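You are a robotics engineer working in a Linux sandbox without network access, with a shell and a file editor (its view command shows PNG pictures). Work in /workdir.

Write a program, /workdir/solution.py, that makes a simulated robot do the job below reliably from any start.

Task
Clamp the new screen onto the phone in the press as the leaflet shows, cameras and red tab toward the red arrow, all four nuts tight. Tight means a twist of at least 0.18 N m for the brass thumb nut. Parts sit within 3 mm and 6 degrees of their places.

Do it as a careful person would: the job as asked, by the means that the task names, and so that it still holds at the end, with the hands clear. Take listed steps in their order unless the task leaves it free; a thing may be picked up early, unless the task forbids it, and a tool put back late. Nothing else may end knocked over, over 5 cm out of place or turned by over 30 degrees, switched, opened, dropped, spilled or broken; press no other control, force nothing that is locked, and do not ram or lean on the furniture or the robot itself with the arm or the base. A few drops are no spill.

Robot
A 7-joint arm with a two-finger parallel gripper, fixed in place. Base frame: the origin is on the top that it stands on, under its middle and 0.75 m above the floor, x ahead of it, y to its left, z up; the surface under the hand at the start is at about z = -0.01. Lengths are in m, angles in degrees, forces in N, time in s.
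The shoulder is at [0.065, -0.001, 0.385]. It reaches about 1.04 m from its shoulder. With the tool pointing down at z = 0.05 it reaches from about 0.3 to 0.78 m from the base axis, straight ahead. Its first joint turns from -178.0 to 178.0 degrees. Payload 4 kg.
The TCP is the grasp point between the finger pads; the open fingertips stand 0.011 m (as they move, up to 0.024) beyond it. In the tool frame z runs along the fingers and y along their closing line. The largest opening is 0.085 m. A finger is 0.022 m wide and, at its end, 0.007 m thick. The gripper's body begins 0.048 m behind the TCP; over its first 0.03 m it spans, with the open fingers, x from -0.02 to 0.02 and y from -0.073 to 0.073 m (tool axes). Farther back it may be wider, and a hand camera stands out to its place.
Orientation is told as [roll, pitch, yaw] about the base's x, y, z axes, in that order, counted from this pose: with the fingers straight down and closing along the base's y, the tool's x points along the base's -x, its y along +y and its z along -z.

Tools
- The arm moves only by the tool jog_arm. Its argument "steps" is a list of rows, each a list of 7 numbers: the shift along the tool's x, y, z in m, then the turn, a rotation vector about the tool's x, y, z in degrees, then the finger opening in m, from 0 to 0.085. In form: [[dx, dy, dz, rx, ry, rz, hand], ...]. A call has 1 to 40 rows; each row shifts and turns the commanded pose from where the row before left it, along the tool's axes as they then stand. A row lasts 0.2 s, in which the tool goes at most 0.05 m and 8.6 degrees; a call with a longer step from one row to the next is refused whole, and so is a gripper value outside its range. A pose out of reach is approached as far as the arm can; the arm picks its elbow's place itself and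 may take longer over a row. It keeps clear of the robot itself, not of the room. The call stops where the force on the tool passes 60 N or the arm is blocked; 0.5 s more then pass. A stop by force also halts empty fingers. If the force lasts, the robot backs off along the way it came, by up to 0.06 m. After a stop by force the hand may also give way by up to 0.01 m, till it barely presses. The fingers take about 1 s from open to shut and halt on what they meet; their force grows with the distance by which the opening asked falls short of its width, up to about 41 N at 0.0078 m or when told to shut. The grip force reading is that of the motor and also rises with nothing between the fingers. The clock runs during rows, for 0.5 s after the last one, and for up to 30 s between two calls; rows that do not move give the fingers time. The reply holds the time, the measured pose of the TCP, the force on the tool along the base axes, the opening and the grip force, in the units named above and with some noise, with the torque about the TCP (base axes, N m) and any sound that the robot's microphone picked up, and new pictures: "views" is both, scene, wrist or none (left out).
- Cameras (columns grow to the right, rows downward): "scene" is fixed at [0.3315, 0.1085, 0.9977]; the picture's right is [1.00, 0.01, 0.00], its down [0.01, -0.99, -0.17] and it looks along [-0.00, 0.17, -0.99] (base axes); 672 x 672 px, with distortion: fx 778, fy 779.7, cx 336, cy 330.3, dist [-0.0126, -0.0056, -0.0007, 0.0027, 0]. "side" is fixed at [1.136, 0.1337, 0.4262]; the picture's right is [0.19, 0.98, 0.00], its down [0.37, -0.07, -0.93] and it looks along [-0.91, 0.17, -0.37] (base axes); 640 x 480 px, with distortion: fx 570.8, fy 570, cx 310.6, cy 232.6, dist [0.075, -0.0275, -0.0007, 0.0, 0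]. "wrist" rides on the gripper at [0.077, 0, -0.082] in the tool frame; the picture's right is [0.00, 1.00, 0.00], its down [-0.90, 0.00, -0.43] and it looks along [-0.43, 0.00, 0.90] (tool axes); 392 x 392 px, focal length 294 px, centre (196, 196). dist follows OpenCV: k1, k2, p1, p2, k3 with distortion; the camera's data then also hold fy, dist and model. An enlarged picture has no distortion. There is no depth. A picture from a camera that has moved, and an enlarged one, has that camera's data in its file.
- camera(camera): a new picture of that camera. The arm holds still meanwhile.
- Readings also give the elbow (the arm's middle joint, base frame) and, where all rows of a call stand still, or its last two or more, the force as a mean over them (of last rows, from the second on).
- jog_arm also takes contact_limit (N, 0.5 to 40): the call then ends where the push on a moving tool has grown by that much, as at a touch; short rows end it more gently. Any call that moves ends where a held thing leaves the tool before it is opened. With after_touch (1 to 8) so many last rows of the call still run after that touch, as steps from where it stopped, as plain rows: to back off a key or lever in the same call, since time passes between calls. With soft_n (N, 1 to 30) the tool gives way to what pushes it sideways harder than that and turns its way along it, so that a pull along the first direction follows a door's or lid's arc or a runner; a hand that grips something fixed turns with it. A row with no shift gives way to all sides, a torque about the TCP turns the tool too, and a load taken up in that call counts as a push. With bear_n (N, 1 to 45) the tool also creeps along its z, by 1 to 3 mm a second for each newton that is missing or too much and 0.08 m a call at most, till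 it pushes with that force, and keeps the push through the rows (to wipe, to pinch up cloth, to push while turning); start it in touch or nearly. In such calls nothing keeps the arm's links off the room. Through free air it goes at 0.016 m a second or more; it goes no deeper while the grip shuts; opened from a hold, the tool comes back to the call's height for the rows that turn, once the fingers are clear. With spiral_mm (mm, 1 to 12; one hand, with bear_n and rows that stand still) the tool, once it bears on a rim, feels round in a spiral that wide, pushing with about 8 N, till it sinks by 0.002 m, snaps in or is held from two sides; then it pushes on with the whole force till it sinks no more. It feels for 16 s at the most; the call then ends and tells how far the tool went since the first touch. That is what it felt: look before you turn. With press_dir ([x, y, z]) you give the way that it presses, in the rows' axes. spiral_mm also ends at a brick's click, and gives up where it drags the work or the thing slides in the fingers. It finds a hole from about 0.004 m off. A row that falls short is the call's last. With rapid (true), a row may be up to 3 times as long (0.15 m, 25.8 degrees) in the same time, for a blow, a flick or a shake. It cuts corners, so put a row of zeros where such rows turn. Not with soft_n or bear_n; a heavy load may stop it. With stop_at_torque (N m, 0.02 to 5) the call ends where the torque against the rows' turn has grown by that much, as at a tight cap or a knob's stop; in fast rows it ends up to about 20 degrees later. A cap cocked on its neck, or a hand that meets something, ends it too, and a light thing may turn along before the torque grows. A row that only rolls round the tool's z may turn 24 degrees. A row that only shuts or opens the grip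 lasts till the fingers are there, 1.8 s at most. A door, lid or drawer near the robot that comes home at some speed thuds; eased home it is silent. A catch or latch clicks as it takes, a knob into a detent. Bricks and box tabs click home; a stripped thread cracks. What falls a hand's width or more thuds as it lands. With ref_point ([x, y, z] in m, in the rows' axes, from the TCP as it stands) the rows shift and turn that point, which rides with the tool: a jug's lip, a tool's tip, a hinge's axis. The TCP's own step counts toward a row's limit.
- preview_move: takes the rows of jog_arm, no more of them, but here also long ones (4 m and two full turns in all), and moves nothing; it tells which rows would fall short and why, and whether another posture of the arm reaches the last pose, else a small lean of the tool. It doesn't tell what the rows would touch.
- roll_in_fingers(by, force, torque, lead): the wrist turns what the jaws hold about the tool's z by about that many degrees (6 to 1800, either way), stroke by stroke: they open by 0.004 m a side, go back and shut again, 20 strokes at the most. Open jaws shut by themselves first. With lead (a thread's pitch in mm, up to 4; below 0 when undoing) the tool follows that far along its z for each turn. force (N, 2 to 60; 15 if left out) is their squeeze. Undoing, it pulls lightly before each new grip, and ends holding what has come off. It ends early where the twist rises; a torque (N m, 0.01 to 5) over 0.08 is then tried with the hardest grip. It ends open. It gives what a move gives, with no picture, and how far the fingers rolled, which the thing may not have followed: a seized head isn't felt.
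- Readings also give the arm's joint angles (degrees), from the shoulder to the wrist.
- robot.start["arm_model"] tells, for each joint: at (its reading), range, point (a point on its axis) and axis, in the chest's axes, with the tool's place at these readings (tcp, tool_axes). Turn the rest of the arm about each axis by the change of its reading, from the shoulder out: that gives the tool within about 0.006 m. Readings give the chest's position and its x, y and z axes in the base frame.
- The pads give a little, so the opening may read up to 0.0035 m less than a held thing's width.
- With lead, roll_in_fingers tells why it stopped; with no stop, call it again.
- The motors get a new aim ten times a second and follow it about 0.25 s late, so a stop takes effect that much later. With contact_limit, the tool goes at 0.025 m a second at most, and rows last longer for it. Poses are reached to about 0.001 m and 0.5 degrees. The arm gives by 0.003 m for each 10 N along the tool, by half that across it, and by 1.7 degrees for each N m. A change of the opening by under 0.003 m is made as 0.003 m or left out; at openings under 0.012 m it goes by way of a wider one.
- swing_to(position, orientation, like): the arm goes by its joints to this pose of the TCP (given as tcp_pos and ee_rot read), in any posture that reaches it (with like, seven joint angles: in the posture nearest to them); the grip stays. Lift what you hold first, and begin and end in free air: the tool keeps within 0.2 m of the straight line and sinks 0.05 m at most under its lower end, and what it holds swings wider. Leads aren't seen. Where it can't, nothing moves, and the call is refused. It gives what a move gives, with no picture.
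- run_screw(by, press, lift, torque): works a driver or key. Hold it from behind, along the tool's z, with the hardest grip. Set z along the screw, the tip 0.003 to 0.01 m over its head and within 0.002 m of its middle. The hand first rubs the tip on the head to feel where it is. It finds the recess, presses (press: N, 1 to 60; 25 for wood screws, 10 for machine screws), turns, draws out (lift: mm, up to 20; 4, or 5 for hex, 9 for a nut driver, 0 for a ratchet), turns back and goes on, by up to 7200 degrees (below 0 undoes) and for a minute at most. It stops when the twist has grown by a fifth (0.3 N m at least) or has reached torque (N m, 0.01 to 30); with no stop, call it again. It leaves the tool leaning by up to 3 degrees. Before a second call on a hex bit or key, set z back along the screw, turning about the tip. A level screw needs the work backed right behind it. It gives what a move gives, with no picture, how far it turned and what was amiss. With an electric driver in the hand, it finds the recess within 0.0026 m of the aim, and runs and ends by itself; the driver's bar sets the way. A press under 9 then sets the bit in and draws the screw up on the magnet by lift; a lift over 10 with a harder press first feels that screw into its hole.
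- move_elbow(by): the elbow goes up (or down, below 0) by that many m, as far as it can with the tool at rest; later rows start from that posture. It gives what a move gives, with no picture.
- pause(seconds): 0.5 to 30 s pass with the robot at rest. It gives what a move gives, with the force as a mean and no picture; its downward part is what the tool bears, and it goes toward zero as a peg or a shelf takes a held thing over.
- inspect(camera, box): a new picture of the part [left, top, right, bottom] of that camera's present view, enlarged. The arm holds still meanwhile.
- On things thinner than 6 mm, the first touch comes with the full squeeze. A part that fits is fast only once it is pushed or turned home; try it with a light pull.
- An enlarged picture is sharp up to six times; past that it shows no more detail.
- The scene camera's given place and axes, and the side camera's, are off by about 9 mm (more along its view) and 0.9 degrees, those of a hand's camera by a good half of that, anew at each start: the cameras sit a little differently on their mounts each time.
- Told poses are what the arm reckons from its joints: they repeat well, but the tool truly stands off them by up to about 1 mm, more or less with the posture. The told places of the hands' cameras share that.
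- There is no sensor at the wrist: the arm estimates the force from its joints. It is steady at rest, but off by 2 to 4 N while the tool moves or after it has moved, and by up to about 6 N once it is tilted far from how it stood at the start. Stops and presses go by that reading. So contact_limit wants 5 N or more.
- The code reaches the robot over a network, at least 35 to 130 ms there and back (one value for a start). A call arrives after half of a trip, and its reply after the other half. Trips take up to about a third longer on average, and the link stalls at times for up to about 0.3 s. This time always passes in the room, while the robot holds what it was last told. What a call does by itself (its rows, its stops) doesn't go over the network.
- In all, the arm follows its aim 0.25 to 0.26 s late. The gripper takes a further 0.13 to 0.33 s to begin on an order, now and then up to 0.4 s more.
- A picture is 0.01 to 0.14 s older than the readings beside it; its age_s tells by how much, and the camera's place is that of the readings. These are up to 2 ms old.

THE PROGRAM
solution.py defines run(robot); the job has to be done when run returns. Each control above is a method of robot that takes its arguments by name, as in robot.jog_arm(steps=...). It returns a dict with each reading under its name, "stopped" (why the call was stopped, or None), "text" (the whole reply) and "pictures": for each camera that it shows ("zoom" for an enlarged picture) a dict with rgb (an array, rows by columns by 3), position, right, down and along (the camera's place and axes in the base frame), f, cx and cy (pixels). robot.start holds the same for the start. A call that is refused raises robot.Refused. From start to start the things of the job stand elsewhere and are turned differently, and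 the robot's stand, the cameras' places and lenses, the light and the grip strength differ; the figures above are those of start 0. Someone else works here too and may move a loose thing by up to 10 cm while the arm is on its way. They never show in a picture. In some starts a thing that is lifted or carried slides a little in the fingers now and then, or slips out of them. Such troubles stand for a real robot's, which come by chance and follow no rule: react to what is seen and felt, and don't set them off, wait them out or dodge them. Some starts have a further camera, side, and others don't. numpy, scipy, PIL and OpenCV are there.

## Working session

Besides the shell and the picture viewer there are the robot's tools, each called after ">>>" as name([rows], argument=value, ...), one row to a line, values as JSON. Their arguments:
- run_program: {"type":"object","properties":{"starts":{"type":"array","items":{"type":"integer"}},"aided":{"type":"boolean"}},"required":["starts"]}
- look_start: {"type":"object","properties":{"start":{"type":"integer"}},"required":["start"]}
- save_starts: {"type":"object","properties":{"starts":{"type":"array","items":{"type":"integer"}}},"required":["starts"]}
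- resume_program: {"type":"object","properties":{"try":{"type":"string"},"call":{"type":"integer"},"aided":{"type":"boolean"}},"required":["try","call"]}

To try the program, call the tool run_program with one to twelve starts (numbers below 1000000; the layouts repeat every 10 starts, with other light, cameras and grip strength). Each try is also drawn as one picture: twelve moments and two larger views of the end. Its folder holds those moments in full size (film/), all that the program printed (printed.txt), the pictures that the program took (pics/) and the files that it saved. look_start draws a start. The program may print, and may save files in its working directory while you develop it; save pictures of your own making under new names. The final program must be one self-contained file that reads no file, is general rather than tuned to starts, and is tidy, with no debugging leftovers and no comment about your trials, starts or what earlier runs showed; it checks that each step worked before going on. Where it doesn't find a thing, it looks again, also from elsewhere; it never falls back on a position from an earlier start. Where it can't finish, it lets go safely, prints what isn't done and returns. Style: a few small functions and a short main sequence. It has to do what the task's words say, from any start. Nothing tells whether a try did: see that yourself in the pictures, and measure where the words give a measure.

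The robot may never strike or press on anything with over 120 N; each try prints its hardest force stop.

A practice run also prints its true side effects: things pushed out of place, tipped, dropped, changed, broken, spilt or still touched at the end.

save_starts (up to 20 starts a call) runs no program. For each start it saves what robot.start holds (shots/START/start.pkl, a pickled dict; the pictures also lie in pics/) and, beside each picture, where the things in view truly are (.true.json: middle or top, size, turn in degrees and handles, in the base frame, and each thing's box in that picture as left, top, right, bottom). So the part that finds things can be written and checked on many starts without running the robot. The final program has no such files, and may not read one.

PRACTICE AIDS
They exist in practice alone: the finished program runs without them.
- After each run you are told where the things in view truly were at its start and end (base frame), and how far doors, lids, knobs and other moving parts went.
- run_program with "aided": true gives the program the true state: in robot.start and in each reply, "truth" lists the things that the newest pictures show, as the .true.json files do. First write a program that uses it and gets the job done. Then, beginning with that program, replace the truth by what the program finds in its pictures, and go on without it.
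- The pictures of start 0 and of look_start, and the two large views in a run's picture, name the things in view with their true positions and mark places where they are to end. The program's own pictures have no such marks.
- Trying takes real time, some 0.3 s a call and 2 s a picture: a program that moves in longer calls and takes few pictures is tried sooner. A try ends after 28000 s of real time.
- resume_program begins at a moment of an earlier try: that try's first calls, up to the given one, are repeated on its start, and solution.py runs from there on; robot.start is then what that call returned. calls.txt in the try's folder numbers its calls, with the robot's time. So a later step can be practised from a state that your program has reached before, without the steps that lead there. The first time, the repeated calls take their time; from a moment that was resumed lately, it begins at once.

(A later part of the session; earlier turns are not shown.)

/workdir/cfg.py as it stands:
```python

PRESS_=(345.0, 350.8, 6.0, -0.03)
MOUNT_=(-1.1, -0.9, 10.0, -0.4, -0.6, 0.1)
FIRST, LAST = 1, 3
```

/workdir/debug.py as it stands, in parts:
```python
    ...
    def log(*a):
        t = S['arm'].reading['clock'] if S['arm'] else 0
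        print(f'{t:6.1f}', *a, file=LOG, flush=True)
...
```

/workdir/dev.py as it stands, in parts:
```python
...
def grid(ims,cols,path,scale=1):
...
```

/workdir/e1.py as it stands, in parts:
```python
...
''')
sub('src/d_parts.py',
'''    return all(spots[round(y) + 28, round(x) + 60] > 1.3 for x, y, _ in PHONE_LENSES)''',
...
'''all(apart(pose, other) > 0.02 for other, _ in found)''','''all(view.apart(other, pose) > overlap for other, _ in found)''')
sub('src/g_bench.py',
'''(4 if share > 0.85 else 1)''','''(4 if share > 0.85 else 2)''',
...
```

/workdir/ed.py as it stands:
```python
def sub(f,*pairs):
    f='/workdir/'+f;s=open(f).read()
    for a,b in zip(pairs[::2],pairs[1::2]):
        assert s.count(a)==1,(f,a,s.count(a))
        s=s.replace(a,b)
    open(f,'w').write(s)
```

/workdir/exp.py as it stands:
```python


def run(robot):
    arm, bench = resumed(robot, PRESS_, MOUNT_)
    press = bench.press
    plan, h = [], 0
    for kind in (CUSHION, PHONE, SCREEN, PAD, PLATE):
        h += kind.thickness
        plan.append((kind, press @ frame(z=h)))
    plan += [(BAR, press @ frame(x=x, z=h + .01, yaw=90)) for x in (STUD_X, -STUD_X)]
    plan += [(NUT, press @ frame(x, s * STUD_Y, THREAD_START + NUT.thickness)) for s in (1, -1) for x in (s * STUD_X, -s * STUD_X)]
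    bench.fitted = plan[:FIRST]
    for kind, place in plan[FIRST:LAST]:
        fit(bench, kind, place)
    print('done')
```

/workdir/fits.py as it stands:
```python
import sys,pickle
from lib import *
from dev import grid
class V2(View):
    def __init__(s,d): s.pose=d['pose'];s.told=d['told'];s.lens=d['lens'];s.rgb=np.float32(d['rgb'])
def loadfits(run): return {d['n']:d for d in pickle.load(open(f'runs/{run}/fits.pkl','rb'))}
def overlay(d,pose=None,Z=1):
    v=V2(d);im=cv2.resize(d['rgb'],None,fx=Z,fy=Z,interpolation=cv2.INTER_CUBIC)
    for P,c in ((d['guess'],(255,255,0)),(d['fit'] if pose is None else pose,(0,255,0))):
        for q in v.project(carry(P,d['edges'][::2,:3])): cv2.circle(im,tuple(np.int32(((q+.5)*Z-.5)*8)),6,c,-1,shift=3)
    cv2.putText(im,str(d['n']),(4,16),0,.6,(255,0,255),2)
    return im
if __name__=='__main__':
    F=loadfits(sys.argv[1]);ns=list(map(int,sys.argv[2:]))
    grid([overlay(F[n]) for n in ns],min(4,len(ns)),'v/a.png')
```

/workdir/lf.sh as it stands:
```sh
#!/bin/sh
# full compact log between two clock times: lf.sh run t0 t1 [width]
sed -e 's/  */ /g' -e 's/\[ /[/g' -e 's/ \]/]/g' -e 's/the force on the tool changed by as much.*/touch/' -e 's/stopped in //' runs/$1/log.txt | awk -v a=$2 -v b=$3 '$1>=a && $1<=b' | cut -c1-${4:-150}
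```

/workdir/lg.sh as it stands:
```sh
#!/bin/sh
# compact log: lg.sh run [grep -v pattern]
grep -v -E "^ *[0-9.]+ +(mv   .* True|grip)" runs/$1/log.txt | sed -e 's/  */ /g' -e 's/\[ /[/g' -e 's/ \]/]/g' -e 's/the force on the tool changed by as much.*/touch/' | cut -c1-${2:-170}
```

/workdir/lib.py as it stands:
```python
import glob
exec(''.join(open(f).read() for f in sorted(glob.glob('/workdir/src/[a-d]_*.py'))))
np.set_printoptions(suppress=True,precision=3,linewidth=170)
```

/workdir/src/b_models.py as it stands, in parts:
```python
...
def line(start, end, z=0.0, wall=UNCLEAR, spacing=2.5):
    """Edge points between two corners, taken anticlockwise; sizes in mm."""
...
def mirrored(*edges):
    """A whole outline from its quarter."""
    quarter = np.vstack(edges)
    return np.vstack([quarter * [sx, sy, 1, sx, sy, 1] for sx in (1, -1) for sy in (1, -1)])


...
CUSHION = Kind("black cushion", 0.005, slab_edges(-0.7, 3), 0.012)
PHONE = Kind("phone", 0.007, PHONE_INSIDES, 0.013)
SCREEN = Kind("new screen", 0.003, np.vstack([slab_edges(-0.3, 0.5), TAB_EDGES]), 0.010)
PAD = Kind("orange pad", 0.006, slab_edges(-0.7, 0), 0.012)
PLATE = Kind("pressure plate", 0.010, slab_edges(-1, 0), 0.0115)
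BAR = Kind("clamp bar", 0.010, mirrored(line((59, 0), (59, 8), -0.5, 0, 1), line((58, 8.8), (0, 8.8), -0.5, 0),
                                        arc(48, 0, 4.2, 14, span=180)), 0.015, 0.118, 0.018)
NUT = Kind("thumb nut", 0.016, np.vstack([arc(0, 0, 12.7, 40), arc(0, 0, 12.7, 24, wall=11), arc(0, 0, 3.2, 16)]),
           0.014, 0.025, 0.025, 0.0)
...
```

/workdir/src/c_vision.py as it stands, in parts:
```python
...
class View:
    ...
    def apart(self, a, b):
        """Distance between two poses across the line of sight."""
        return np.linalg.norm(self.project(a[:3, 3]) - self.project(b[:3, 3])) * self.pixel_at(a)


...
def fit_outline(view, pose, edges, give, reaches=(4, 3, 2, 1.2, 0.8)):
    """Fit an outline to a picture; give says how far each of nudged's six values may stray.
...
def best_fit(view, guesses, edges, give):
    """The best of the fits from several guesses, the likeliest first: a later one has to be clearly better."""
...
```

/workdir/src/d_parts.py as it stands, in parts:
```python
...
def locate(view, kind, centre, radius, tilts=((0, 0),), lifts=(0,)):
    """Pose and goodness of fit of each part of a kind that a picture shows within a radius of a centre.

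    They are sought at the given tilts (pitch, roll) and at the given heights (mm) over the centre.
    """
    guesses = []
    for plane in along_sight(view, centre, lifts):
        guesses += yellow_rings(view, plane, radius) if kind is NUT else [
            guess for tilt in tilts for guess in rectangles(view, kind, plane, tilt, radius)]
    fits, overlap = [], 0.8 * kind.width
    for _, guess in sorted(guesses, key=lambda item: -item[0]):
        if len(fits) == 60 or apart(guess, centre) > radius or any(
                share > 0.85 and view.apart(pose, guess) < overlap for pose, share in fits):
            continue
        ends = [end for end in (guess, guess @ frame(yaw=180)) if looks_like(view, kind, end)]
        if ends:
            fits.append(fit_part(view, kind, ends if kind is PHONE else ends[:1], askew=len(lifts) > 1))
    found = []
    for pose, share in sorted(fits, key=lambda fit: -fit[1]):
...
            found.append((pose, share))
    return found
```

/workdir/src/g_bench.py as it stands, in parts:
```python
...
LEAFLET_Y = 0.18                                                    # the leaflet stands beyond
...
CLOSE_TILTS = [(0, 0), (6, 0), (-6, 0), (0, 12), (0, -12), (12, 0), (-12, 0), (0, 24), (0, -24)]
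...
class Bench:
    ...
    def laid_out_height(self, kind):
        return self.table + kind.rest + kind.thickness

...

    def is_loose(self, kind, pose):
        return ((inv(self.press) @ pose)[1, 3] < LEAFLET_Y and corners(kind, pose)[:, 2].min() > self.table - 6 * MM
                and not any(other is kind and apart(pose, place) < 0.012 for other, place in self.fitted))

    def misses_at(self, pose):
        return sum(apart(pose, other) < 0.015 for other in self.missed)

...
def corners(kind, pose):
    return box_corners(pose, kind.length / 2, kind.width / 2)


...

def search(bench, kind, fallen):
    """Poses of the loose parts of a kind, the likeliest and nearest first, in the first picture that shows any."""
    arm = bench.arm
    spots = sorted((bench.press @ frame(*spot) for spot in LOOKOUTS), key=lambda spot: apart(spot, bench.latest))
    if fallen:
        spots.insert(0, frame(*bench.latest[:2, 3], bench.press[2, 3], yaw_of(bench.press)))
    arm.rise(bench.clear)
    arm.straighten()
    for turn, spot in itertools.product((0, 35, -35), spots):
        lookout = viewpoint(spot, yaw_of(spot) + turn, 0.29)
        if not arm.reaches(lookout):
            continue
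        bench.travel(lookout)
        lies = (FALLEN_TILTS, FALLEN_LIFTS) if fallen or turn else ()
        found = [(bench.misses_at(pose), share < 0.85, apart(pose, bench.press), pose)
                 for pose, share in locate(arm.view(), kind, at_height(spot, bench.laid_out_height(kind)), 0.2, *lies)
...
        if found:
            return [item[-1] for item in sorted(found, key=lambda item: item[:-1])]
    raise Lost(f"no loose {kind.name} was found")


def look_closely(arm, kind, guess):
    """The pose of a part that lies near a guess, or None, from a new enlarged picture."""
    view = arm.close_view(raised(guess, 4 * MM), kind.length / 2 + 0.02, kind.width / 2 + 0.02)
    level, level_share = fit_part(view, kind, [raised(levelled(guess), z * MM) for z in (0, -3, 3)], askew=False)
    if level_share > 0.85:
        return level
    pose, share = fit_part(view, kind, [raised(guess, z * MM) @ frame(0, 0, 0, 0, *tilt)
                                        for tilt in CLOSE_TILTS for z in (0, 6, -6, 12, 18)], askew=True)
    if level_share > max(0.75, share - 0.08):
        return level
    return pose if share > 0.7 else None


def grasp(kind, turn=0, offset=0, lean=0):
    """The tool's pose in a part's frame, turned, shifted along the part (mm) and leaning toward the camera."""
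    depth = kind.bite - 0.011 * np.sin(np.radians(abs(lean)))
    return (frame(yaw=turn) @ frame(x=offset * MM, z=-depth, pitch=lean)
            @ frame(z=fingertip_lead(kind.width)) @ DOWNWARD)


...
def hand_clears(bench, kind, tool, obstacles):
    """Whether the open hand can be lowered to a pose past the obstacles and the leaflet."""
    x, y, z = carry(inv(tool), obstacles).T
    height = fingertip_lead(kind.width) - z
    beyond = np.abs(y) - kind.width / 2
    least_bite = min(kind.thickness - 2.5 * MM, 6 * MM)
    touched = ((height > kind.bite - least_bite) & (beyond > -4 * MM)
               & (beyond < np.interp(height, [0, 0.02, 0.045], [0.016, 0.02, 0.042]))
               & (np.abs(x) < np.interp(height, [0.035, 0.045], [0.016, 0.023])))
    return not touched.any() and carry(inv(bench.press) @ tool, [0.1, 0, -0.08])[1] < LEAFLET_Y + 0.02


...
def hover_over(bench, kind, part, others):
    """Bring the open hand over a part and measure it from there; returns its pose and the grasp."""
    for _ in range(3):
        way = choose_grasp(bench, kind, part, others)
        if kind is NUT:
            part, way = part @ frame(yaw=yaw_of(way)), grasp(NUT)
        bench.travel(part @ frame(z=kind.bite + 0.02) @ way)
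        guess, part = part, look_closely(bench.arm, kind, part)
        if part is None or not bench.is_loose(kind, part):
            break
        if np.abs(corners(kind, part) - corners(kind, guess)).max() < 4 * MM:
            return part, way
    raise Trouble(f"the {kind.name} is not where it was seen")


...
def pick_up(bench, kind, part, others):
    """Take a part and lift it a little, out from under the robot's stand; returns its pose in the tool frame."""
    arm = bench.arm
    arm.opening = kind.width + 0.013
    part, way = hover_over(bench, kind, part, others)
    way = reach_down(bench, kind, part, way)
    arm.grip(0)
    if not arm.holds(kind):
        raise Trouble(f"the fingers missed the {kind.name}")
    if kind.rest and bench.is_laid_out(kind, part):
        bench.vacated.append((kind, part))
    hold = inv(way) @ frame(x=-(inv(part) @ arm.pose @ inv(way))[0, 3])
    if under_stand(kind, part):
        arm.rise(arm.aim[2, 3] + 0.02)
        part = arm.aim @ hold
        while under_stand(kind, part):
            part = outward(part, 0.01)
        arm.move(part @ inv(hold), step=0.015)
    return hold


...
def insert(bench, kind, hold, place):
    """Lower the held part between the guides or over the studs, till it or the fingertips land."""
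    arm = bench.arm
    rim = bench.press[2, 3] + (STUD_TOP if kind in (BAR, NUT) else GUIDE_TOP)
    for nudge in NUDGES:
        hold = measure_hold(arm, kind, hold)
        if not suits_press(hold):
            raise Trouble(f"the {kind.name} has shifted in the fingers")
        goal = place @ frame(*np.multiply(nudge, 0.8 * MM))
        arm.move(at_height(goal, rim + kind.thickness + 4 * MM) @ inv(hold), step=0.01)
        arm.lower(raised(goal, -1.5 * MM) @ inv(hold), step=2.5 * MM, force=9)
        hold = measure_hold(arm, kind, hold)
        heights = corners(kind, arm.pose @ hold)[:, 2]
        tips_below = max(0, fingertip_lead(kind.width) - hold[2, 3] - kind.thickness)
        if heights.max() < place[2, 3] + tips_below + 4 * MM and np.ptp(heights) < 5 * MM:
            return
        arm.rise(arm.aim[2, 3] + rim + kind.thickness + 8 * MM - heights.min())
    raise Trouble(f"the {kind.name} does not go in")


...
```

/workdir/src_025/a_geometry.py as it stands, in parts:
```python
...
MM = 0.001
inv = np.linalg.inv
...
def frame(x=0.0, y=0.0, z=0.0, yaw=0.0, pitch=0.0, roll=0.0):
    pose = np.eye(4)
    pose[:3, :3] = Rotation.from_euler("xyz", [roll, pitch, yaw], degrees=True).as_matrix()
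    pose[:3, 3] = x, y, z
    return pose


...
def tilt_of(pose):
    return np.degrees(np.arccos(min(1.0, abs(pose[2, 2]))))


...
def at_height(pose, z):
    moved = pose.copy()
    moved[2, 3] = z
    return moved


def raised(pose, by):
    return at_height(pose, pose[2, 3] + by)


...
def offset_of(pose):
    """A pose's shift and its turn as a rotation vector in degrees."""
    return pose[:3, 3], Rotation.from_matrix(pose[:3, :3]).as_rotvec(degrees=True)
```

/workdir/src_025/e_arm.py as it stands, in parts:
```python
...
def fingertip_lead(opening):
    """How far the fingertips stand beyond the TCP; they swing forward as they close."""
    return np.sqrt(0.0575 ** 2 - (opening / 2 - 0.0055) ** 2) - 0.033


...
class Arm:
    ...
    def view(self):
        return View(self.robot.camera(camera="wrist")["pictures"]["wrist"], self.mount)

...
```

View /workdir/v/a.png

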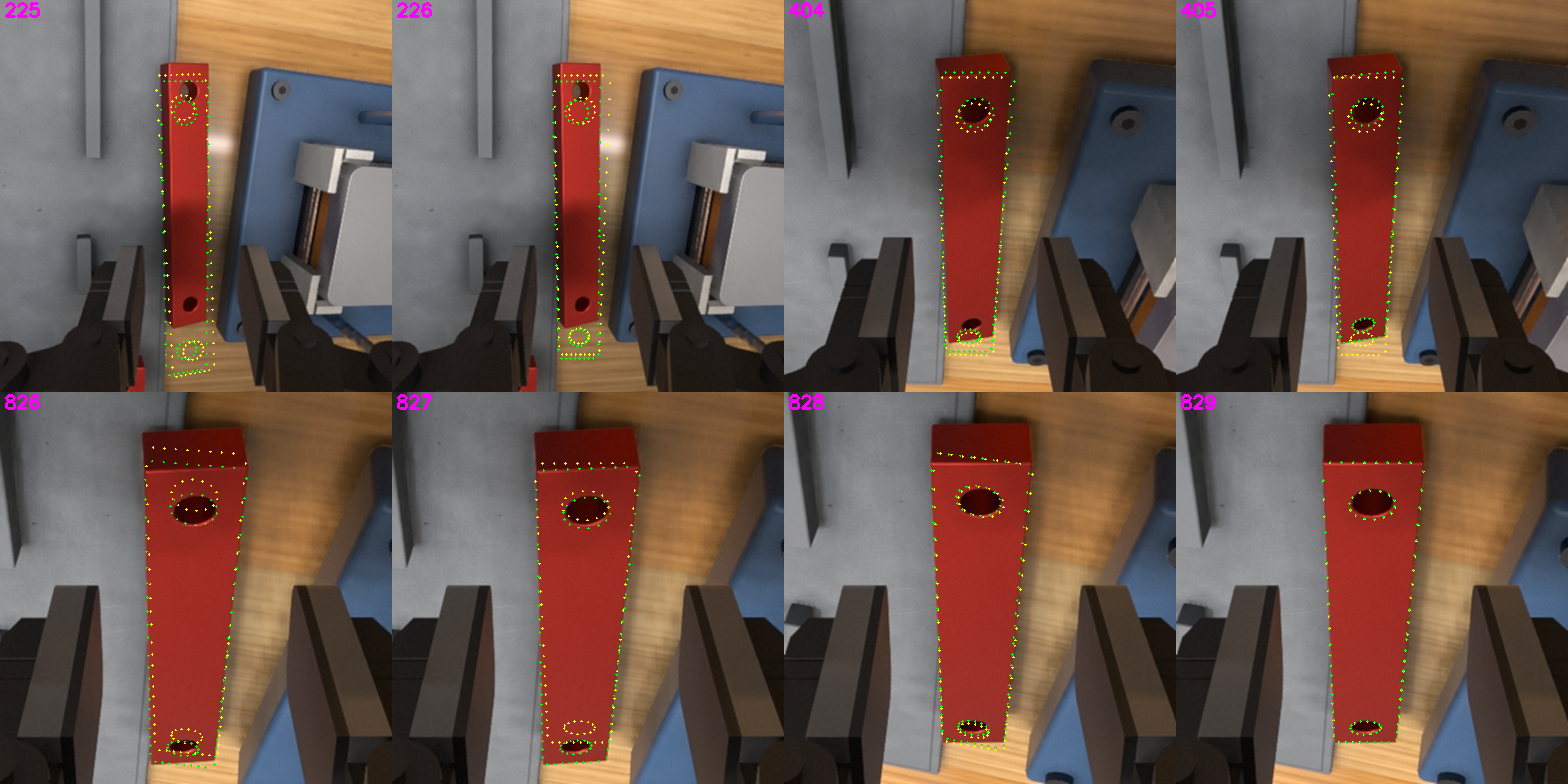

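```bash
cd /workdir && python3 - <<'E'
from ed import sub
import re
s=open('src/g_bench.py').read()
i=s.index('def look_closely');j=s.index('def grasp(')
look=s[i:j];s=s[:i]+s[j:]
k=s.index('def search(');s=s[:k]+look+s[k:]
open('src/g_bench.py','w').write(s)
sub('src/g_bench.py',
'''    """Poses of the loose parts of a kind, the likeliest and nearest first, in the first picture that shows any."""''',
'''    """Poses of the loose parts of a kind, the least missed and nearest first, from the first lookout that shows any."""''',
'''        found = [(bench.misses_at(pose), share < 0.85, apart(pose, bench.press), pose)
                 for pose, share in locate(arm.view(), kind, at_height(spot, bench.laid_out_height(kind)), 0.2, *lies)
                 if bench.is_loose(kind, pose) and bench.misses_at(pose) < (4 if share > 0.85 else 2)]
        if found:
            return [item[-1] for item in sorted(found, key=lambda item: item[:-1])]
''','''        rough = locate(arm.view(), kind, at_height(spot, bench.laid_out_height(kind)), 0.2, *lies)
        exact = [look_closely(arm, kind, pose) for pose in rough if bench.is_loose(kind, pose, margin=0.02)]
        found = [pose for pose in exact if bench.is_loose(kind, pose) and bench.misses_at(pose) < 4]
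        if found:
            return sorted(found, key=lambda pose: (bench.misses_at(pose), apart(pose, bench.press)))
''',
'''    def is_loose(self, kind, pose):
        return ((inv(self.press) @ pose)[1, 3] < LEAFLET_Y and corners(kind, pose)[:, 2].min() > self.table - 6 * MM
''','''    def is_loose(self, kind, pose, margin=6 * MM):
        """Whether a pose is that of a part over the table, and neither fitted nor drawn on the leaflet."""
        return (pose is not None and (inv(self.press) @ pose)[1, 3] < LEAFLET_Y
                and corners(kind, pose)[:, 2].min() > self.table - margin
''',
'''        if part is None or not bench.is_loose(kind, part):''','''        if not bench.is_loose(kind, part):''',
'''    arm.opening = kind.width + 0.013
''','''    arm.opening = kind.width + 0.010
''',
'''[0.016, 0.02, 0.042]''','''[0.0135, 0.018, 0.041]''')
sub('src/d_parts.py',
'''    """Pose and goodness of fit of each part of a kind that a picture shows within a radius of a centre.''',
'''    """The pose of each part of a kind that a picture shows within a radius of a centre.''',
'''        if share > 0.7 and all(view.apart(other, pose) > overlap for other, _ in found):
            found.append((pose, share))''','''        if share > 0.7 and all(view.apart(other, pose) > overlap for other in found):
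            found.append(pose)''')
E
awk '$2>260 && $2<268' runs/029_start38/calls.txt | cut -c1-60;  ./cfg.sh 029_start38; echo 'FIRST, LAST = 5, 8' >> cfg.py; sed -i 's/^    bench.fitted = plan\[:FIRST\]/    bench.fitted = plan[:FIRST]\n    bench.vacated = globals().get("VACATED", [])/' exp.py; echo 'VACATED=[(BAR, frame(.577,-.390,.020,-41.3))]' >> cfg.py; ./build.sh resume.py cfg.py exp.py debug.py
```

```text
181 261.5 s jog_arm
182 262.9 s jog_arm
183 263.9 s jog_arm
184 265.0 s jog_arm
185 265.1 s inspect
186 267.7 s preview_move
1141 solution.py
```

>>> resume_program(try="029_start38", call=185)

```text
start 38: the program ran to its end; ended at 478 s after 126 calls; force stops 0; side effects: none; picture: runs/030_start38/film.png
truly, at the start (base frame, m): black rubber cushion middle [0.277, -0.107, 0.013], turned -48.0 degrees; screenless phone middle [0.209, -0.169, 0.014], turned -48.0 degrees; new screen middle [0.144, -0.228, 0.012], turned -48.0 degrees; orange silicone pad middle [0.464, -0.519, 0.013], turned -41.0 degrees; pressure plate middle [0.523, -0.453, 0.015], turned -41.0 degrees; red clamp bar middle [0.576, -0.393, 0.015], turned -41.0 degrees; red clamp bar middle [0.611, -0.353, 0.015], turned -41.0 degrees; brass thumb nut middle [0.281, -0.308, 0.008], turned -128.0 degrees; brass thumb nut middle [0.423, -0.121, 0.008], turned 112.0 degrees; brass thumb nut middle [0.484, -0.203, 0.008], turned 64.0 degrees; brass thumb nut middle [0.34, -0.383, 0.008], turned -3.0 degrees; screen press leaflet middle [0.578, -0.062, 0.133], turned -46.0 degrees
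truly, at the end (base frame, m): black rubber cushion middle [0.421, -0.28, 0.018], turned -45.0 degrees; screenless phone middle [0.421, -0.279, 0.024], turned -45.0 degrees; new screen middle [0.421, -0.279, 0.029], turned -45.0 degrees; orange silicone pad middle [0.421, -0.279, 0.034], turned -45.0 degrees; pressure plate middle [0.421, -0.28, 0.042], turned -45.0 degrees; red clamp bar middle [0.448, -0.306, 0.052], turned 46.0 degrees; red clamp bar middle [0.393, -0.253, 0.052], turned 45.0 degrees; brass thumb nut middle [0.281, -0.308, 0.008], turned -128.0 degrees; brass thumb nut middle [0.423, -0.121, 0.008], turned 112.0 degrees; brass thumb nut middle [0.481, -0.272, 0.07], turned 49.0 degrees; brass thumb nut middle [0.34, -0.383, 0.008], turned -3.0 degrees; grey press parts mat middle [0.533, -0.441, 0.005], turned -41.0 degrees; screen press leaflet middle [0.578, -0.062, 0.133], turned -46.0 degrees; grey phone mat middle [0.211, -0.167, 0.005], turned -48.0 degrees; return label middle [0.766, -0.506, 0.053], turned -45.0 degrees; wall charger middle [0.699, -0.569, 0.011], turned -45.0 degrees
truly, parts that move: teal mailer left inner wall turns from 90 (shut) to 0 (open) degrees: 0 at the start, 0 to 0 on the way, 0 at the end
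done
```

```bash
cd /workdir && ./lg.sh 030_start38 135 | grep -E '!!|FOUND|PICKED|INPLACE|no reach' | grep -v -E 'carry_in|False$' | head -40
```

```text
 274.2 FOUND clamp bar (499.5,-359.8,5.6 y51.97 t9.31)
 274.2 !! pick_up the clamp bar is out of reach
 279.3 FOUND clamp bar (497.4,-361.9,16.3 y51.87 t12.99)
 325.5 PICKED clamp bar (498.4,-360.8,12.5 y51.72 t10.23) hold [-46.3 -0. 24.4] [15.7 -0. 179.3]
 334.1 !! ASIDE
 346.9 FOUND clamp bar (576.6,-392.5,18.1 y-41.17 t8.57) (611.5,-352.5,18.5 y-41.17 t4.03)
 388.6 PICKED clamp bar (576.2,-392.5,18.9 y-41.60 t0.30) hold [0.2 -0. 9.4] [0. 0. 0.]
 405.8 INPLACE clamp bar [0.2 -0.6 -1.] [0. 0. 0.3]
 409.4 FOUND clamp bar (610.8,-351.7,19.6 y138.61 t0.00)
 422.2 PICKED clamp bar (611.2,-351.7,19.2 y138.50 t0.14) hold [0.3 -0. 9.4] [0. -0. 180.]
 436.5 !! NOT IN PLACE clamp bar [-1.3 0.7 6.2] [0. 0. -0.2]
 445.5 PICKED clamp bar (392.3,-252.6,64.5 y45.10 t0.22) hold [-0.5 -0. 9.4] [0. 0. 0.]
 457.4 INPLACE clamp bar [-0.5 -0.1 -0.6] [0. 0. -0.1]
 460.8 FOUND thumb nut (483.7,-202.6,16.1 y-44.85 t0.00) (421.6,-121.5,16.0 y-44.85 t0.00)
 469.5 PICKED thumb nut (484.0,-202.6,16.5 y-29.80 t0.36) hold [0.2 -0. 10.1] [0. 0. 0.]
 478.1 INPLACE thumb nut [0.5 -0.3 0.2] [0. 0. 0.]
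```

```bash
cd /workdir && cat > t38.py <<'E'
import re,glob,numpy as np
from lib import *
K={'black':(CUSHION,5),'phone':(PHONE,12),'new':(SCREEN,15),'orange':(PAD,21),'pressure':(PLATE,31),'clamp':(BAR,41),'thumb':(NUT,62.5)}
R={k:[] for k in K}
for f in glob.glob('runs/02[159]*/log.txt'):
    L=open(f).read().splitlines();pz=float(re.search(r'PRESS \(.*?,.*?,(.*?) ',open(f).read())[1])
    for i,l in enumerate(L):
        if 'INSERTED' in l:
            k=l.split()[2];kind,h=K[k];m=re.search(r'HOLD \[(.*?)\].* at \(.*?,.*?,(.*?) y.* t(.*)\)',L[i-1])
            hz=float(m[1].split()[2]);z=float(m[2]);t=float(m[3])
            tb=max(0,fingertip_lead(kind.width)*1e3-hz-kind.thickness*1e3)
            R[k].append([z-pz-h,z-pz-h-tb,z-pz-h-tb+kind.length*500*np.sin(np.radians(t))])
for k in R:
    A=np.array(R[k]);print(k,len(A),'centre',np.percentile(A[:,0],[0,50,100]).round(1),'centre-tips',np.sort(A[:,1])[[0,len(A)//2,-4,-3,-2,-1]].round(1),'max-tips',np.sort(A[:,2])[[0,len(A)//2,-4,-3,-2,-1]].round(1))
E
python3 t38.py; ./lf.sh 030_start38 428 437 150 | grep -E 'HOLD|mv L'
```

```text
 431.9 mv L (392.5,-253.2,63.4 y45.20 t0.31) False [0.1 -0.1 -10.3] [-0.1 0.1 0.1] [-45 47 -12 112 24 22 59] [0.3 -0.6 0.1] 0.0182 row 11: touch
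 431.9 HOLD [-0.1 0. 9.1] [0.5 -0. -179.9] at (392.5,-253.1,64.6 y-135.03 t0.53)Traceback (most recent call last):
  File "/workdir/t38.py", line 11, in <module>
    tb=max(0,fingertip_lead(kind.width)*1e3-hz-kind.thickness*1e3)
             ^^^^^^^^^^^^^^
NameError: name 'fingertip_lead' is not defined
```

```bash
cd /workdir && sed -i 's/\[a-d\]_/[a-g]_/' lib.py && python3 t38.py; grep PRESS runs/029_start38/log.txt | cut -c1-60; python3 - <<'E'
from fits import *
F=loadfits('030_start38')
ns=[n for n in F if F[n]['lens'][0,0]>300 and np.hypot(*(F[n]['guess'][:2,3]-[.393,-.253]))<.01]
print(ns)
grid([overlay(F[n],Z=1) for n in ns[1:5]],4,'v/a.png')
E
```

```text
black 21 centre [3.1 7.  7.8] centre-tips [0.  0.4 0.5 0.5 0.6 1.2] max-tips [0.4 0.6 0.8 0.8 1.2 1.9]
phone 21 centre [1.3 4.  4.9] centre-tips [-2.  -1.6 -0.8 -0.8 -0.7 -0.5] max-tips [-1.8 -1.3 -0.5 -0.3  0.1  0.3]
new 21 centre [2.1 2.7 3.3] centre-tips [-4.2 -3.6 -2.3 -2.2 -2.1 -2. ] max-tips [-3.8 -3.2 -2.  -1.9 -1.8 -1.6]
orange 21 centre [-0.1  5.7  6.9] centre-tips [-0.1  0.4  0.6  0.7  0.8  0.8] max-tips [0.1 0.7 1.1 1.3 1.3 1.5]
pressure 21 centre [-0.1  0.2  4.3] centre-tips [-1.8 -1.2  0.   0.9  2.1  2.3] max-tips [-1.6 -1.   0.7  2.2  2.3  2.4]
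clamp 44 centre [1.1 3.8 7.4] centre-tips [-1.2 -0.4  2.5  2.9  3.   3.4] max-tips [-0.9  0.   3.5  3.6  3.7  4. ]
thumb 80 centre [-0.7 -0.2  2. ] centre-tips [-0.7 -0.2  0.2  0.2  0.2  2. ] max-tips [-0.7 -0.2  0.2  0.2  0.3  2. ]
  42.9 PRESS (420.4,-279.1,16.0 y-44.85 t0.00) [-3.2  2.3 -5
[196, 197, 198, 199, 200, 201, 202, 203]
```

View /workdir/v/a.png

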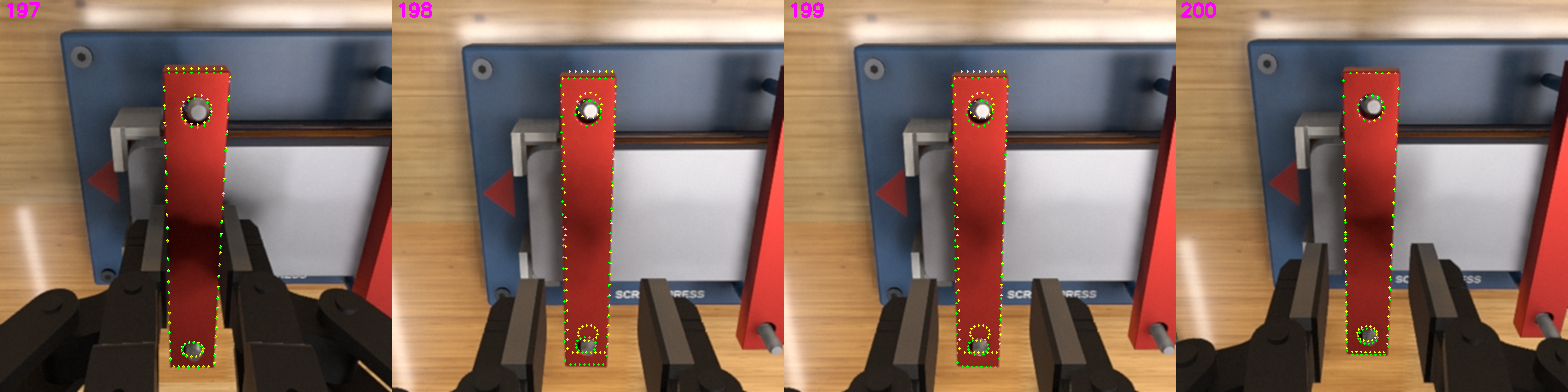

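```bash
cd /workdir && cat > t39.py <<'E'
from fits import *
import glob,dataclasses
def bar(wall,sp):
    return np.vstack([BAR.edges,mirrored(line((59, 0), (59, 8), -0.5, wall, 2),line((58, 8.8), (0, 8.8), -0.5, wall,sp))])
D=[]
for run in sorted(glob.glob('runs/029*')):
    F=loadfits(run[5:])
    D+=[d for d in F.values() if len(d['edges'])==len(BAR.edges) and d['lens'][0,0]>300 and np.allclose(d['edges'],BAR.edges)]
print(len(D),len(BAR.edges))
for wall in (8,9,10):
    E=bar(wall,4);R=[]
    for d in D:
        v=V2(d)
        p0,s0=fit_outline(v,d['fit'],d['edges'],np.array(d['give']))
        p1,s1=fit_outline(v,d['fit'],E,np.array(d['give']))
        R.append([d['give'][0]==3,s0,s1,*abs(offset_of(inv(p0)@p1)[0]*1e3)])
    A=np.array(R);print(wall,*[np.percentile(A[A[:,0]==h][:,1:],[10,50,90],axis=0) for h in (0,1)],sep='\n')
F=loadfits('030_start38')
for n,d in F.items():
    if len(d['edges'])==len(BAR.edges) and d['lens'][0,0]>300 and d['tool'][2,3]>.25 and d['give'][3]==3 and d['give'][4]==5:
        for E in (BAR.edges,bar(9,4)):
            G=[raised(d['guess'], z * MM) @ frame(0, 0, 0, 0, *tilt) for tilt in CLOSE_TILTS for z in (0, 6, -6, 12, 18)]
            p,s=best_fit(V2(d),G,E,d['give']);print(n,p[:3,3]*1e3,round(tilt_of(p),1),round(s,2),end=' | ')
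        print()
E
python3 t39.py
```

```text
116 180
8
[[0.732 0.765 0.013 0.002 0.01 ]
 [0.867 0.885 0.05  0.01  0.071]
 [0.906 0.922 0.504 0.054 0.505]]
[[0.799 0.796 0.043 0.002 0.099]
 [0.856 0.841 0.141 0.013 0.309]
 [0.906 0.89  0.673 0.071 1.384]]
9
[[0.732 0.774 0.011 0.001 0.016]
 [0.867 0.893 0.079 0.01  0.095]
 [0.906 0.926 0.432 0.036 0.462]]
[[0.799 0.803 0.038 0.001 0.12 ]
 [0.856 0.849 0.116 0.011 0.24 ]
 [0.906 0.902 0.702 0.066 1.068]]
10
[[0.732 0.769 0.014 0.002 0.014]
 [0.867 0.885 0.062 0.007 0.073]
 [0.906 0.93  0.377 0.048 0.527]]
[[0.799 0.797 0.011 0.002 0.013]
 [0.856 0.857 0.125 0.008 0.272]
 [0.906 0.917 0.547 0.039 0.633]]
23 [ 499.473 -359.759    5.591] 9.3 0.93 | 23 [ 498.925 -360.285    7.556] 10.8 0.94 | 
85 [ 497.399 -361.923   16.319] 13.0 0.86 | 85 [ 497.731 -361.377   14.113] 10.8 0.9 | 
152 [ 611.485 -352.532   18.528] 4.0 0.95 | 152 [ 611.421 -352.412   17.797] 0.7 0.94 | 
154 [ 576.632 -392.467   18.083] 8.6 0.93 | 154 [ 576.627 -392.465   17.935] 8.4 0.95 | 
```

```bash
cd /workdir && python3 - <<'E'
from ed import sub
sub('src/g_bench.py','tips_below + 4 * MM and','tips_below + 3 * MM and')
E
./build.sh debug.py inject.py
```

```text
1145 solution.py
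```

>>> run_program(starts=[40,41,43,44,46,49])

```text
start 40: the program ran to its end; ended at 1070 s after 330 calls; force stops 0; side effects: none; picture: runs/031_start40/film.png
truly, at the start (base frame, m): black rubber cushion middle [0.134, 0.414, 0.003], turned -1.0 degrees; screenless phone middle [0.132, 0.322, 0.004], turned -1.0 degrees; new screen middle [0.13, 0.234, 0.002], turned -1.0 degrees; orange silicone pad middle [0.58, 0.198, 0.003], turned 9.0 degrees; pressure plate middle [0.566, 0.285, 0.005], turned 9.0 degrees; red clamp bar middle [0.553, 0.364, 0.005], turned 9.0 degrees; red clamp bar middle [0.545, 0.418, 0.005], turned 9.0 degrees; brass thumb nut middle [0.263, 0.461, -0.002], turned 42.0 degrees; brass thumb nut middle [0.419, 0.463, -0.002], turned -123.0 degrees; brass thumb nut middle [0.359, 0.181, -0.002], turned -174.0 degrees; brass thumb nut middle [0.318, 0.24, -0.002], turned -26.0 degrees; grey phone mat middle [0.132, 0.324, -0.005], turned -1.0 degrees; grey press parts mat middle [0.563, 0.301, -0.005], turned 9.0 degrees; screen press leaflet middle [0.327, 0.619, 0.123], turned 2.0 degrees
truly, at the end (base frame, m): black rubber cushion middle [0.345, 0.35, 0.009], turned 0.0 degrees; screenless phone middle [0.345, 0.351, 0.015], turned 0.0 degrees; new screen middle [0.344, 0.351, 0.02], turned 0.0 degrees; orange silicone pad middle [0.501, 0.324, 0.009], turned 1.0 degrees; pressure plate middle [0.567, 0.296, 0.005], turned 10.0 degrees; red clamp bar middle [0.559, 0.362, 0.003], turned -4.0 degrees; red clamp bar middle [0.548, 0.431, 0.005], turned 8.0 degrees; brass thumb nut middle [0.263, 0.461, -0.002], turned 42.0 degrees; brass thumb nut middle [0.419, 0.463, -0.002], turned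 -123.0 degrees; brass thumb nut middle [0.359, 0.181, -0.002], turned -174.0 degrees; brass thumb nut middle [0.318, 0.24, -0.002], turned -26.0 degrees; grey phone mat middle [0.132, 0.324, -0.005], turned -1.0 degrees; screen press leaflet middle [0.327, 0.619, 0.123], turned 2.0 degrees
truly, parts that move: teal mailer left inner wall turns from 90 (shut) to 0 (open) degrees: 0 at the start, 0 to 0 on the way, 0 at the end
Stopped because no loose orange pad was found. Not done: pad, plate, bars, nuts, tightening.

start 41: the program ran to its end; ended at 290 s after 170 calls; force stops 0; side effects: none; picture: runs/031_start41/film.png
truly, at the start (base frame, m): black rubber cushion middle [0.317, -0.09, 0.013], turned -39.0 degrees; screenless phone middle [0.259, -0.161, 0.014], turned -39.0 degrees; new screen middle [0.203, -0.229, 0.012], turned -39.0 degrees; orange silicone pad middle [0.48, -0.536, 0.013], turned -40.0 degrees; pressure plate middle [0.537, -0.469, 0.015], turned -40.0 degrees; red clamp bar middle [0.588, -0.408, 0.015], turned -40.0 degrees; red clamp bar middle [0.623, -0.366, 0.015], turned -40.0 degrees; brass thumb nut middle [0.33, -0.383, 0.008], turned 164.0 degrees; brass thumb nut middle [0.262, -0.35, 0.008], turned 159.0 degrees; brass thumb nut middle [0.462, -0.157, 0.008], turned 95.0 degrees; brass thumb nut middle [0.544, -0.242, 0.008], turned 113.0 degrees; grey phone mat middle [0.26, -0.16, 0.005], turned -39.0 degrees; yellow scrap dish middle [-0.125, -0.45, 0.018], turned 45.0 degrees
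truly, at the end (base frame, m): black rubber cushion middle [0.421, -0.279, 0.019], turned -45.0 degrees; screenless phone middle [0.421, -0.28, 0.025], turned -45.0 degrees; new screen middle [0.421, -0.279, 0.03], turned -45.0 degrees; orange silicone pad middle [0.445, -0.305, 0.042], turned -44.0 degrees; pressure plate middle [0.537, -0.469, 0.015], turned -40.0 degrees; red clamp bar middle [0.588, -0.408, 0.015], turned -40.0 degrees; red clamp bar middle [0.623, -0.366, 0.015], turned -40.0 degrees; brass thumb nut middle [0.33, -0.383, 0.008], turned 164.0 degrees; brass thumb nut middle [0.262, -0.35, 0.008], turned 159.0 degrees; brass thumb nut middle [0.462, -0.157, 0.008], turned 95.0 degrees; brass thumb nut middle [0.544, -0.242, 0.008], turned 113.0 degrees; grey press parts mat middle [0.547, -0.457, 0.005], turned -40.0 degrees; screen press leaflet middle [0.607, -0.099, 0.133], turned -41.0 degrees; grey phone mat middle [0.26, -0.16, 0.005], turned -39.0 degrees; wall charger middle [0.699, -0.569, 0.011], turned -45.0 degrees; return label middle [0.766, -0.506, 0.053], turned -45.0 degrees
truly, parts that move: teal mailer left inner wall turns from 90 (shut) to 0 (open) degrees: 0 at the start, 0 to 0 on the way, 0 at the end
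Stopped because stopped in row 4: the arm was blocked (hand on something outside); the commanded pose is now the measured one. Not done: pad, plate, bars, nuts, tightening.

start 43: the program ran to its end; ended at 914 s after 491 calls; force stops 0; side effects: none; picture: runs/031_start43/film.png
truly, at the start (base frame, m): black rubber cushion middle [0.301, -0.111, 0.013], turned -40.0 degrees; screenless phone middle [0.242, -0.181, 0.014], turned -40.0 degrees; new screen middle [0.185, -0.248, 0.012], turned -40.0 degrees; orange silicone pad middle [0.473, -0.494, 0.013], turned -48.0 degrees; pressure plate middle [0.538, -0.434, 0.015], turned -48.0 degrees; red clamp bar middle [0.597, -0.38, 0.015], turned -48.0 degrees; red clamp bar middle [0.637, -0.344, 0.015], turned -48.0 degrees; brass thumb nut middle [0.286, -0.311, 0.008], turned 119.0 degrees; brass thumb nut middle [0.534, -0.219, 0.008], turned -75.0 degrees; brass thumb nut middle [0.354, -0.374, 0.008], turned 108.0 degrees; brass thumb nut middle [0.267, -0.382, 0.008], turned -99.0 degrees; screen press leaflet middle [0.578, -0.066, 0.133], turned -43.0 degrees; grey phone mat middle [0.243, -0.179, 0.005], turned -40.0 degrees; grey press parts mat middle [0.549, -0.424, 0.005], turned -48.0 degrees
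truly, at the end (base frame, m): black rubber cushion middle [0.421, -0.279, 0.019], turned -45.0 degrees; screenless phone middle [0.298, -0.108, 0.014], turned -40.0 degrees; new screen middle [0.259, -0.197, 0.012], turned 139.0 degrees; orange silicone pad middle [0.237, -0.178, 0.016], turned 139.0 degrees; pressure plate middle [0.538, -0.434, 0.015], turned -48.0 degrees; red clamp bar middle [0.597, -0.38, 0.015], turned -48.0 degrees; red clamp bar middle [0.637, -0.344, 0.015], turned -48.0 degrees; brass thumb nut middle [0.286, -0.311, 0.008], turned 119.0 degrees; brass thumb nut middle [0.534, -0.219, 0.008], turned -75.0 degrees; brass thumb nut middle [0.354, -0.374, 0.008], turned 108.0 degrees; brass thumb nut middle [0.267, -0.382, 0.008], turned -99.0 degrees; grey phone mat middle [0.243, -0.179, 0.005], turned -40.0 degrees; screen press leaflet middle [0.578, -0.066, 0.133], turned -43.0 degrees; screen box middle [0.103, 0.145, 0.025], turned -49.0 degrees; grey press parts mat middle [0.549, -0.424, 0.005], turned -48.0 degrees
Stopped because the orange pad has shifted in the fingers. Not done: pad, plate, bars, nuts, tightening.

start 44: the program ran to its end; ended at 963 s after 339 calls; force stops 0; side effects: none; picture: runs/031_start44/film.png
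truly, at the start (base frame, m): black rubber cushion middle [0.158, 0.389, 0.003], turned 2.0 degrees; screenless phone middle [0.161, 0.297, 0.004], turned 2.0 degrees; new screen middle [0.165, 0.209, 0.002], turned 2.0 degrees; orange silicone pad middle [0.536, 0.217, 0.003], turned -17.0 degrees; pressure plate middle [0.562, 0.301, 0.005], turned -17.0 degrees; red clamp bar middle [0.585, 0.378, 0.005], turned -17.0 degrees; red clamp bar middle [0.6, 0.429, 0.005], turned -17.0 degrees; brass thumb nut middle [0.391, 0.193, -0.002], turned 78.0 degrees; brass thumb nut middle [0.382, 0.474, -0.002], turned -124.0 degrees; brass thumb nut middle [0.222, 0.475, -0.002], turned -60.0 degrees; brass thumb nut middle [0.285, 0.174, -0.002], turned -36.0 degrees; grey phone mat middle [0.161, 0.299, -0.005], turned 2.0 degrees; screen press leaflet middle [0.386, 0.62, 0.123], turned -2.0 degrees
truly, at the end (base frame, m): black rubber cushion middle [0.345, 0.35, 0.009], turned 0.0 degrees; screenless phone middle [0.345, 0.35, 0.014], turned 0.0 degrees; new screen middle [0.345, 0.35, 0.019], turned 0.0 degrees; orange silicone pad middle [0.345, 0.35, 0.024], turned 0.0 degrees; pressure plate middle [0.345, 0.35, 0.032], turned 0.0 degrees; red clamp bar middle [0.383, 0.351, 0.042], turned 90.0 degrees; red clamp bar middle [0.561, 0.383, 0.009], turned -2.0 degrees; brass thumb nut middle [0.391, 0.193, -0.002], turned 78.0 degrees; brass thumb nut middle [0.382, 0.474, -0.002], turned -124.0 degrees; brass thumb nut middle [0.222, 0.475, -0.002], turned -60.0 degrees; brass thumb nut middle [0.285, 0.174, -0.002], turned -36.0 degrees; grey phone mat middle [0.161, 0.299, -0.005], turned 2.0 degrees; screen press leaflet middle [0.386, 0.62, 0.123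], turned -2.0 degrees
Stopped because no loose clamp bar was found. Not done: bars, nuts, tightening.

start 46: the program ran to its end; ended at 858 s after 253 calls; force stops 0; side effects: none; picture: runs/031_start46/film.png
truly, at the start (base frame, m): black rubber cushion middle [0.12, 0.431, 0.003], turned 9.0 degrees; screenless phone middle [0.134, 0.34, 0.004], turned 9.0 degrees; new screen middle [0.147, 0.253, 0.002], turned 9.0 degrees; orange silicone pad middle [0.566, 0.229, 0.003], turned 8.0 degrees; pressure plate middle [0.554, 0.316, 0.005], turned 8.0 degrees; red clamp bar middle [0.543, 0.396, 0.005], turned 8.0 degrees; red clamp bar middle [0.536, 0.449, 0.005], turned 8.0 degrees; brass thumb nut middle [0.301, 0.151, -0.002], turned 125.0 degrees; brass thumb nut middle [0.411, 0.457, -0.002], turned -74.0 degrees; brass thumb nut middle [0.326, 0.222, -0.002], turned -63.0 degrees; brass thumb nut middle [0.419, 0.199, -0.002], turned 46.0 degrees; screen press leaflet middle [0.332, 0.615, 0.123], turned -2.0 degrees; grey phone mat middle [0.134, 0.342, -0.005], turned 9.0 degrees; grey press parts mat middle [0.552, 0.332, -0.005], turned 8.0 degrees
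truly, at the end (base frame, m): black rubber cushion middle [0.345, 0.35, 0.009], turned 0.0 degrees; screenless phone middle [0.345, 0.35, 0.015], turned 0.0 degrees; new screen middle [0.345, 0.35, 0.02], turned 0.0 degrees; orange silicone pad middle [0.546, 0.256, 0.003], turned 8.0 degrees; pressure plate middle [0.554, 0.316, 0.005], turned 8.0 degrees; red clamp bar middle [0.543, 0.396, 0.005], turned 8.0 degrees; red clamp bar middle [0.536, 0.449, 0.005], turned 8.0 degrees; brass thumb nut middle [0.301, 0.151, -0.002], turned 125.0 degrees; brass thumb nut middle [0.411, 0.457, -0.002], turned -74.0 degrees; brass thumb nut middle [0.326, 0.222, -0.002], turned -63.0 degrees; brass thumb nut middle [0.419, 0.199, -0.002], turned 46.0 degrees; grey phone mat middle [0.134, 0.342, -0.005], turned 9.0 degrees; screen press leaflet middle [0.332, 0.615, 0.123], turned -2.0 degrees
truly, parts that move: teal mailer left inner wall turns from 90 (shut) to 0 (open) degrees: 0 at the start, 0 to 0 on the way, 0 at the end
Stopped because no loose orange pad was found. Not done: pad, plate, bars, nuts, tightening.

start 49: the program ran to its end; ended at 1127 s after 231 calls; force stops 1, the hardest at 60 N; side effects: none; picture: runs/031_start49/film.png
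truly, at the start (base frame, m): black rubber cushion middle [0.319, -0.068, 0.013], turned -32.0 degrees; screenless phone middle [0.27, -0.146, 0.014], turned -32.0 degrees; new screen middle [0.224, -0.221, 0.012], turned -32.0 degrees; orange silicone pad middle [0.439, -0.5, 0.013], turned -60.0 degrees; pressure plate middle [0.515, -0.457, 0.015], turned -60.0 degrees; red clamp bar middle [0.584, -0.417, 0.015], turned -60.0 degrees; red clamp bar middle [0.631, -0.39, 0.015], turned -60.0 degrees; brass thumb nut middle [0.473, -0.184, 0.008], turned 97.0 degrees; brass thumb nut middle [0.305, -0.314, 0.008], turned 154.0 degrees; brass thumb nut middle [0.354, -0.34, 0.008], turned 27.0 degrees; brass thumb nut middle [0.33, -0.411, 0.008], turned -62.0 degrees; yellow scrap dish middle [-0.125, -0.45, 0.018], turned 45.0 degrees
truly, at the end (base frame, m): black rubber cushion middle [0.317, -0.103, 0.013], turned -33.0 degrees; screenless phone middle [0.27, -0.148, 0.014], turned -33.0 degrees; new screen middle [0.223, -0.222, 0.012], turned -32.0 degrees; orange silicone pad middle [0.439, -0.5, 0.013], turned -60.0 degrees; pressure plate middle [0.515, -0.457, 0.015], turned -60.0 degrees; red clamp bar middle [0.584, -0.417, 0.015], turned -60.0 degrees; red clamp bar middle [0.631, -0.39, 0.015], turned -60.0 degrees; brass thumb nut middle [0.473, -0.184, 0.008], turned 97.0 degrees; brass thumb nut middle [0.305, -0.314, 0.008], turned 154.0 degrees; brass thumb nut middle [0.354, -0.34, 0.008], turned 27.0 degrees; brass thumb nut middle [0.33, -0.411, 0.008], turned -62.0 degrees; grey press parts mat middle [0.529, -0.449, 0.005], turned -60.0 degrees; return label middle [0.766, -0.506, 0.053], turned -45.0 degrees; wall charger middle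 [0.699, -0.569, 0.011], turned -45.0 degrees; steel label block middle [0.778, -0.494, 0.026], turned -45.0 degrees; screen press leaflet middle [0.642, -0.131, 0.133], turned -47.0 degrees
Stopped because no loose black cushion was found. Not done: cushion, phone, screen, pad, plate, bars, nuts, tightening.
```

```bash
cd /workdir && for d in runs/031_start*; do echo "== $d $(tail -1 $d/printed.txt | cut -c1-100) drops=$(grep -c '!! DROP' $d/log.txt)"; grep '!!' $d/log.txt | grep -v -E 'DROP|carry_in|False$' | sed 's/  */ /g' | cut -c1-90 | head -14; done
```

```text
== runs/031_start40 Stopped because no loose orange pad was found. Not done: pad, plate, bars, nuts, tightening. drops=4
 348.7 !! pick_up the fingers met something on the way to the orange pad
 403.2 !! pick_up the fingers missed the orange pad
 454.8 !! pick_up the fingers missed the orange pad
 509.6 !! pick_up the fingers missed the orange pad
 564.5 !! pick_up the fingers met something on the way to the orange pad
1042.1 !! search no loose orange pad was found
== runs/031_start41 Stopped because stopped in row 4: the arm was blocked (hand on something outside); the commanded pos drops=4
 284.4 !! pick_up the fingers missed the orange pad
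== runs/031_start43 Stopped because the orange pad has shifted in the fingers. Not done: pad, plate, bars, nuts, tighten drops=4
 313.1 !! insert the orange pad has shifted in the fingers
 324.1 !! ASIDE
 399.0 !! insert the orange pad has shifted in the fingers
 406.5 !! ASIDE
 464.8 !! insert the orange pad has shifted in the fingers
 472.4 !! ASIDE
 538.9 !! insert the orange pad has shifted in the fingers
 547.7 !! ASIDE
 612.1 !! insert the orange pad has shifted in the fingers
 620.7 !! ASIDE
 684.9 !! insert the orange pad has shifted in the fingers
 692.2 !! ASIDE
 755.0 !! insert the orange pad has shifted in the fingers
 761.9 !! ASIDE
== runs/031_start44 Stopped because no loose clamp bar was found. Not done: bars, nuts, tightening. drops=7
 139.9 !! measure_hold the phone slipped out
 139.9 !! insert the phone slipped out
 933.1 !! search no loose clamp bar was found
== runs/031_start46 Stopped because no loose orange pad was found. Not done: pad, plate, bars, nuts, tightening. drops=4
 167.5 !! measure_hold the new screen slipped out
 167.5 !! insert the new screen slipped out
 237.1 !! pick_up the fingers met something on the way to the orange pad
 283.7 !! pick_up the fingers met something on the way to the orange pad
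 328.7 !! pick_up the fingers met something on the way to the orange pad
 374.2 !! pick_up the fingers met something on the way to the orange pad
 827.0 !! search no loose orange pad was found
== runs/031_start49 Stopped because no loose black cushion was found. Not done: cushion, phone, screen, pad, plate, bars drops=1
 100.1 !! pick_up the fingers met something on the way to the black cushion
 140.1 !! pick_up the fingers met something on the way to the black cushion
 181.5 !! pick_up the fingers met something on the way to the black cushion
 226.4 !! pick_up the fingers missed the black cushion
 329.1 !! pick_up the black cushion is not where it was seen
 435.4 !! pick_up the black cushion is not where it was seen
 543.1 !! pick_up the black cushion is not where it was seen
 648.1 !! pick_up the black cushion is not where it was seen
1100.0 !! search no loose black cushion was found
```

```bash
cd /workdir && diff -r src_025 src | grep -c '^[<>]'; for s in 40 46; do echo "=== $s"; t=$(grep 'DROP orange' runs/031_start$s/log.txt | awk '{print $1}'); ./lf.sh 031_start$s $t $(echo "$t+130" | bc) 130 | grep -E 'DROP|!!|FOUND|PICKED|mv L|grip 0 |share (0.9|1.0|0.8[5-9])' | grep -v carry_in | head -16; done
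```

```text
86
=== 40
=== 46bash: bc: command not found
bash: bc: command not found
```

```bash
cd /workdir && cat > t40.py <<'E'
from fits import *
ims=[]
for run,xy in (('031_start40',(.50,.32)),('031_start46',(.546,.256)),('031_start49',(.317,-.103)),('031_start41',(.445,-.305))):
    F=loadfits(run)
    ns=[n for n in F if F[n]['lens'][0,0]>300 and F[n]['tool'][2,3]<.11 and F[n]['give'][0]==5 and np.hypot(*(F[n]['guess'][:2,3]-xy))<.022 and len(F[n]['edges'])==len(PAD.edges)]
    print(run,ns)
    ims+=[overlay(F[n]) for n in (ns[0],ns[-1])] if ns else []
grid(ims,4,'v/a.png')
E
python3 t40.py
```

```text
031_start40 [215, 216, 279, 280, 281, 282, 345, 346, 352, 353, 354, 355, 418, 419, 420, 421]
031_start46 [63, 67, 68, 69, 79, 80, 81]
031_start49 [16, 22, 30, 45]
031_start41 [93, 94]
```

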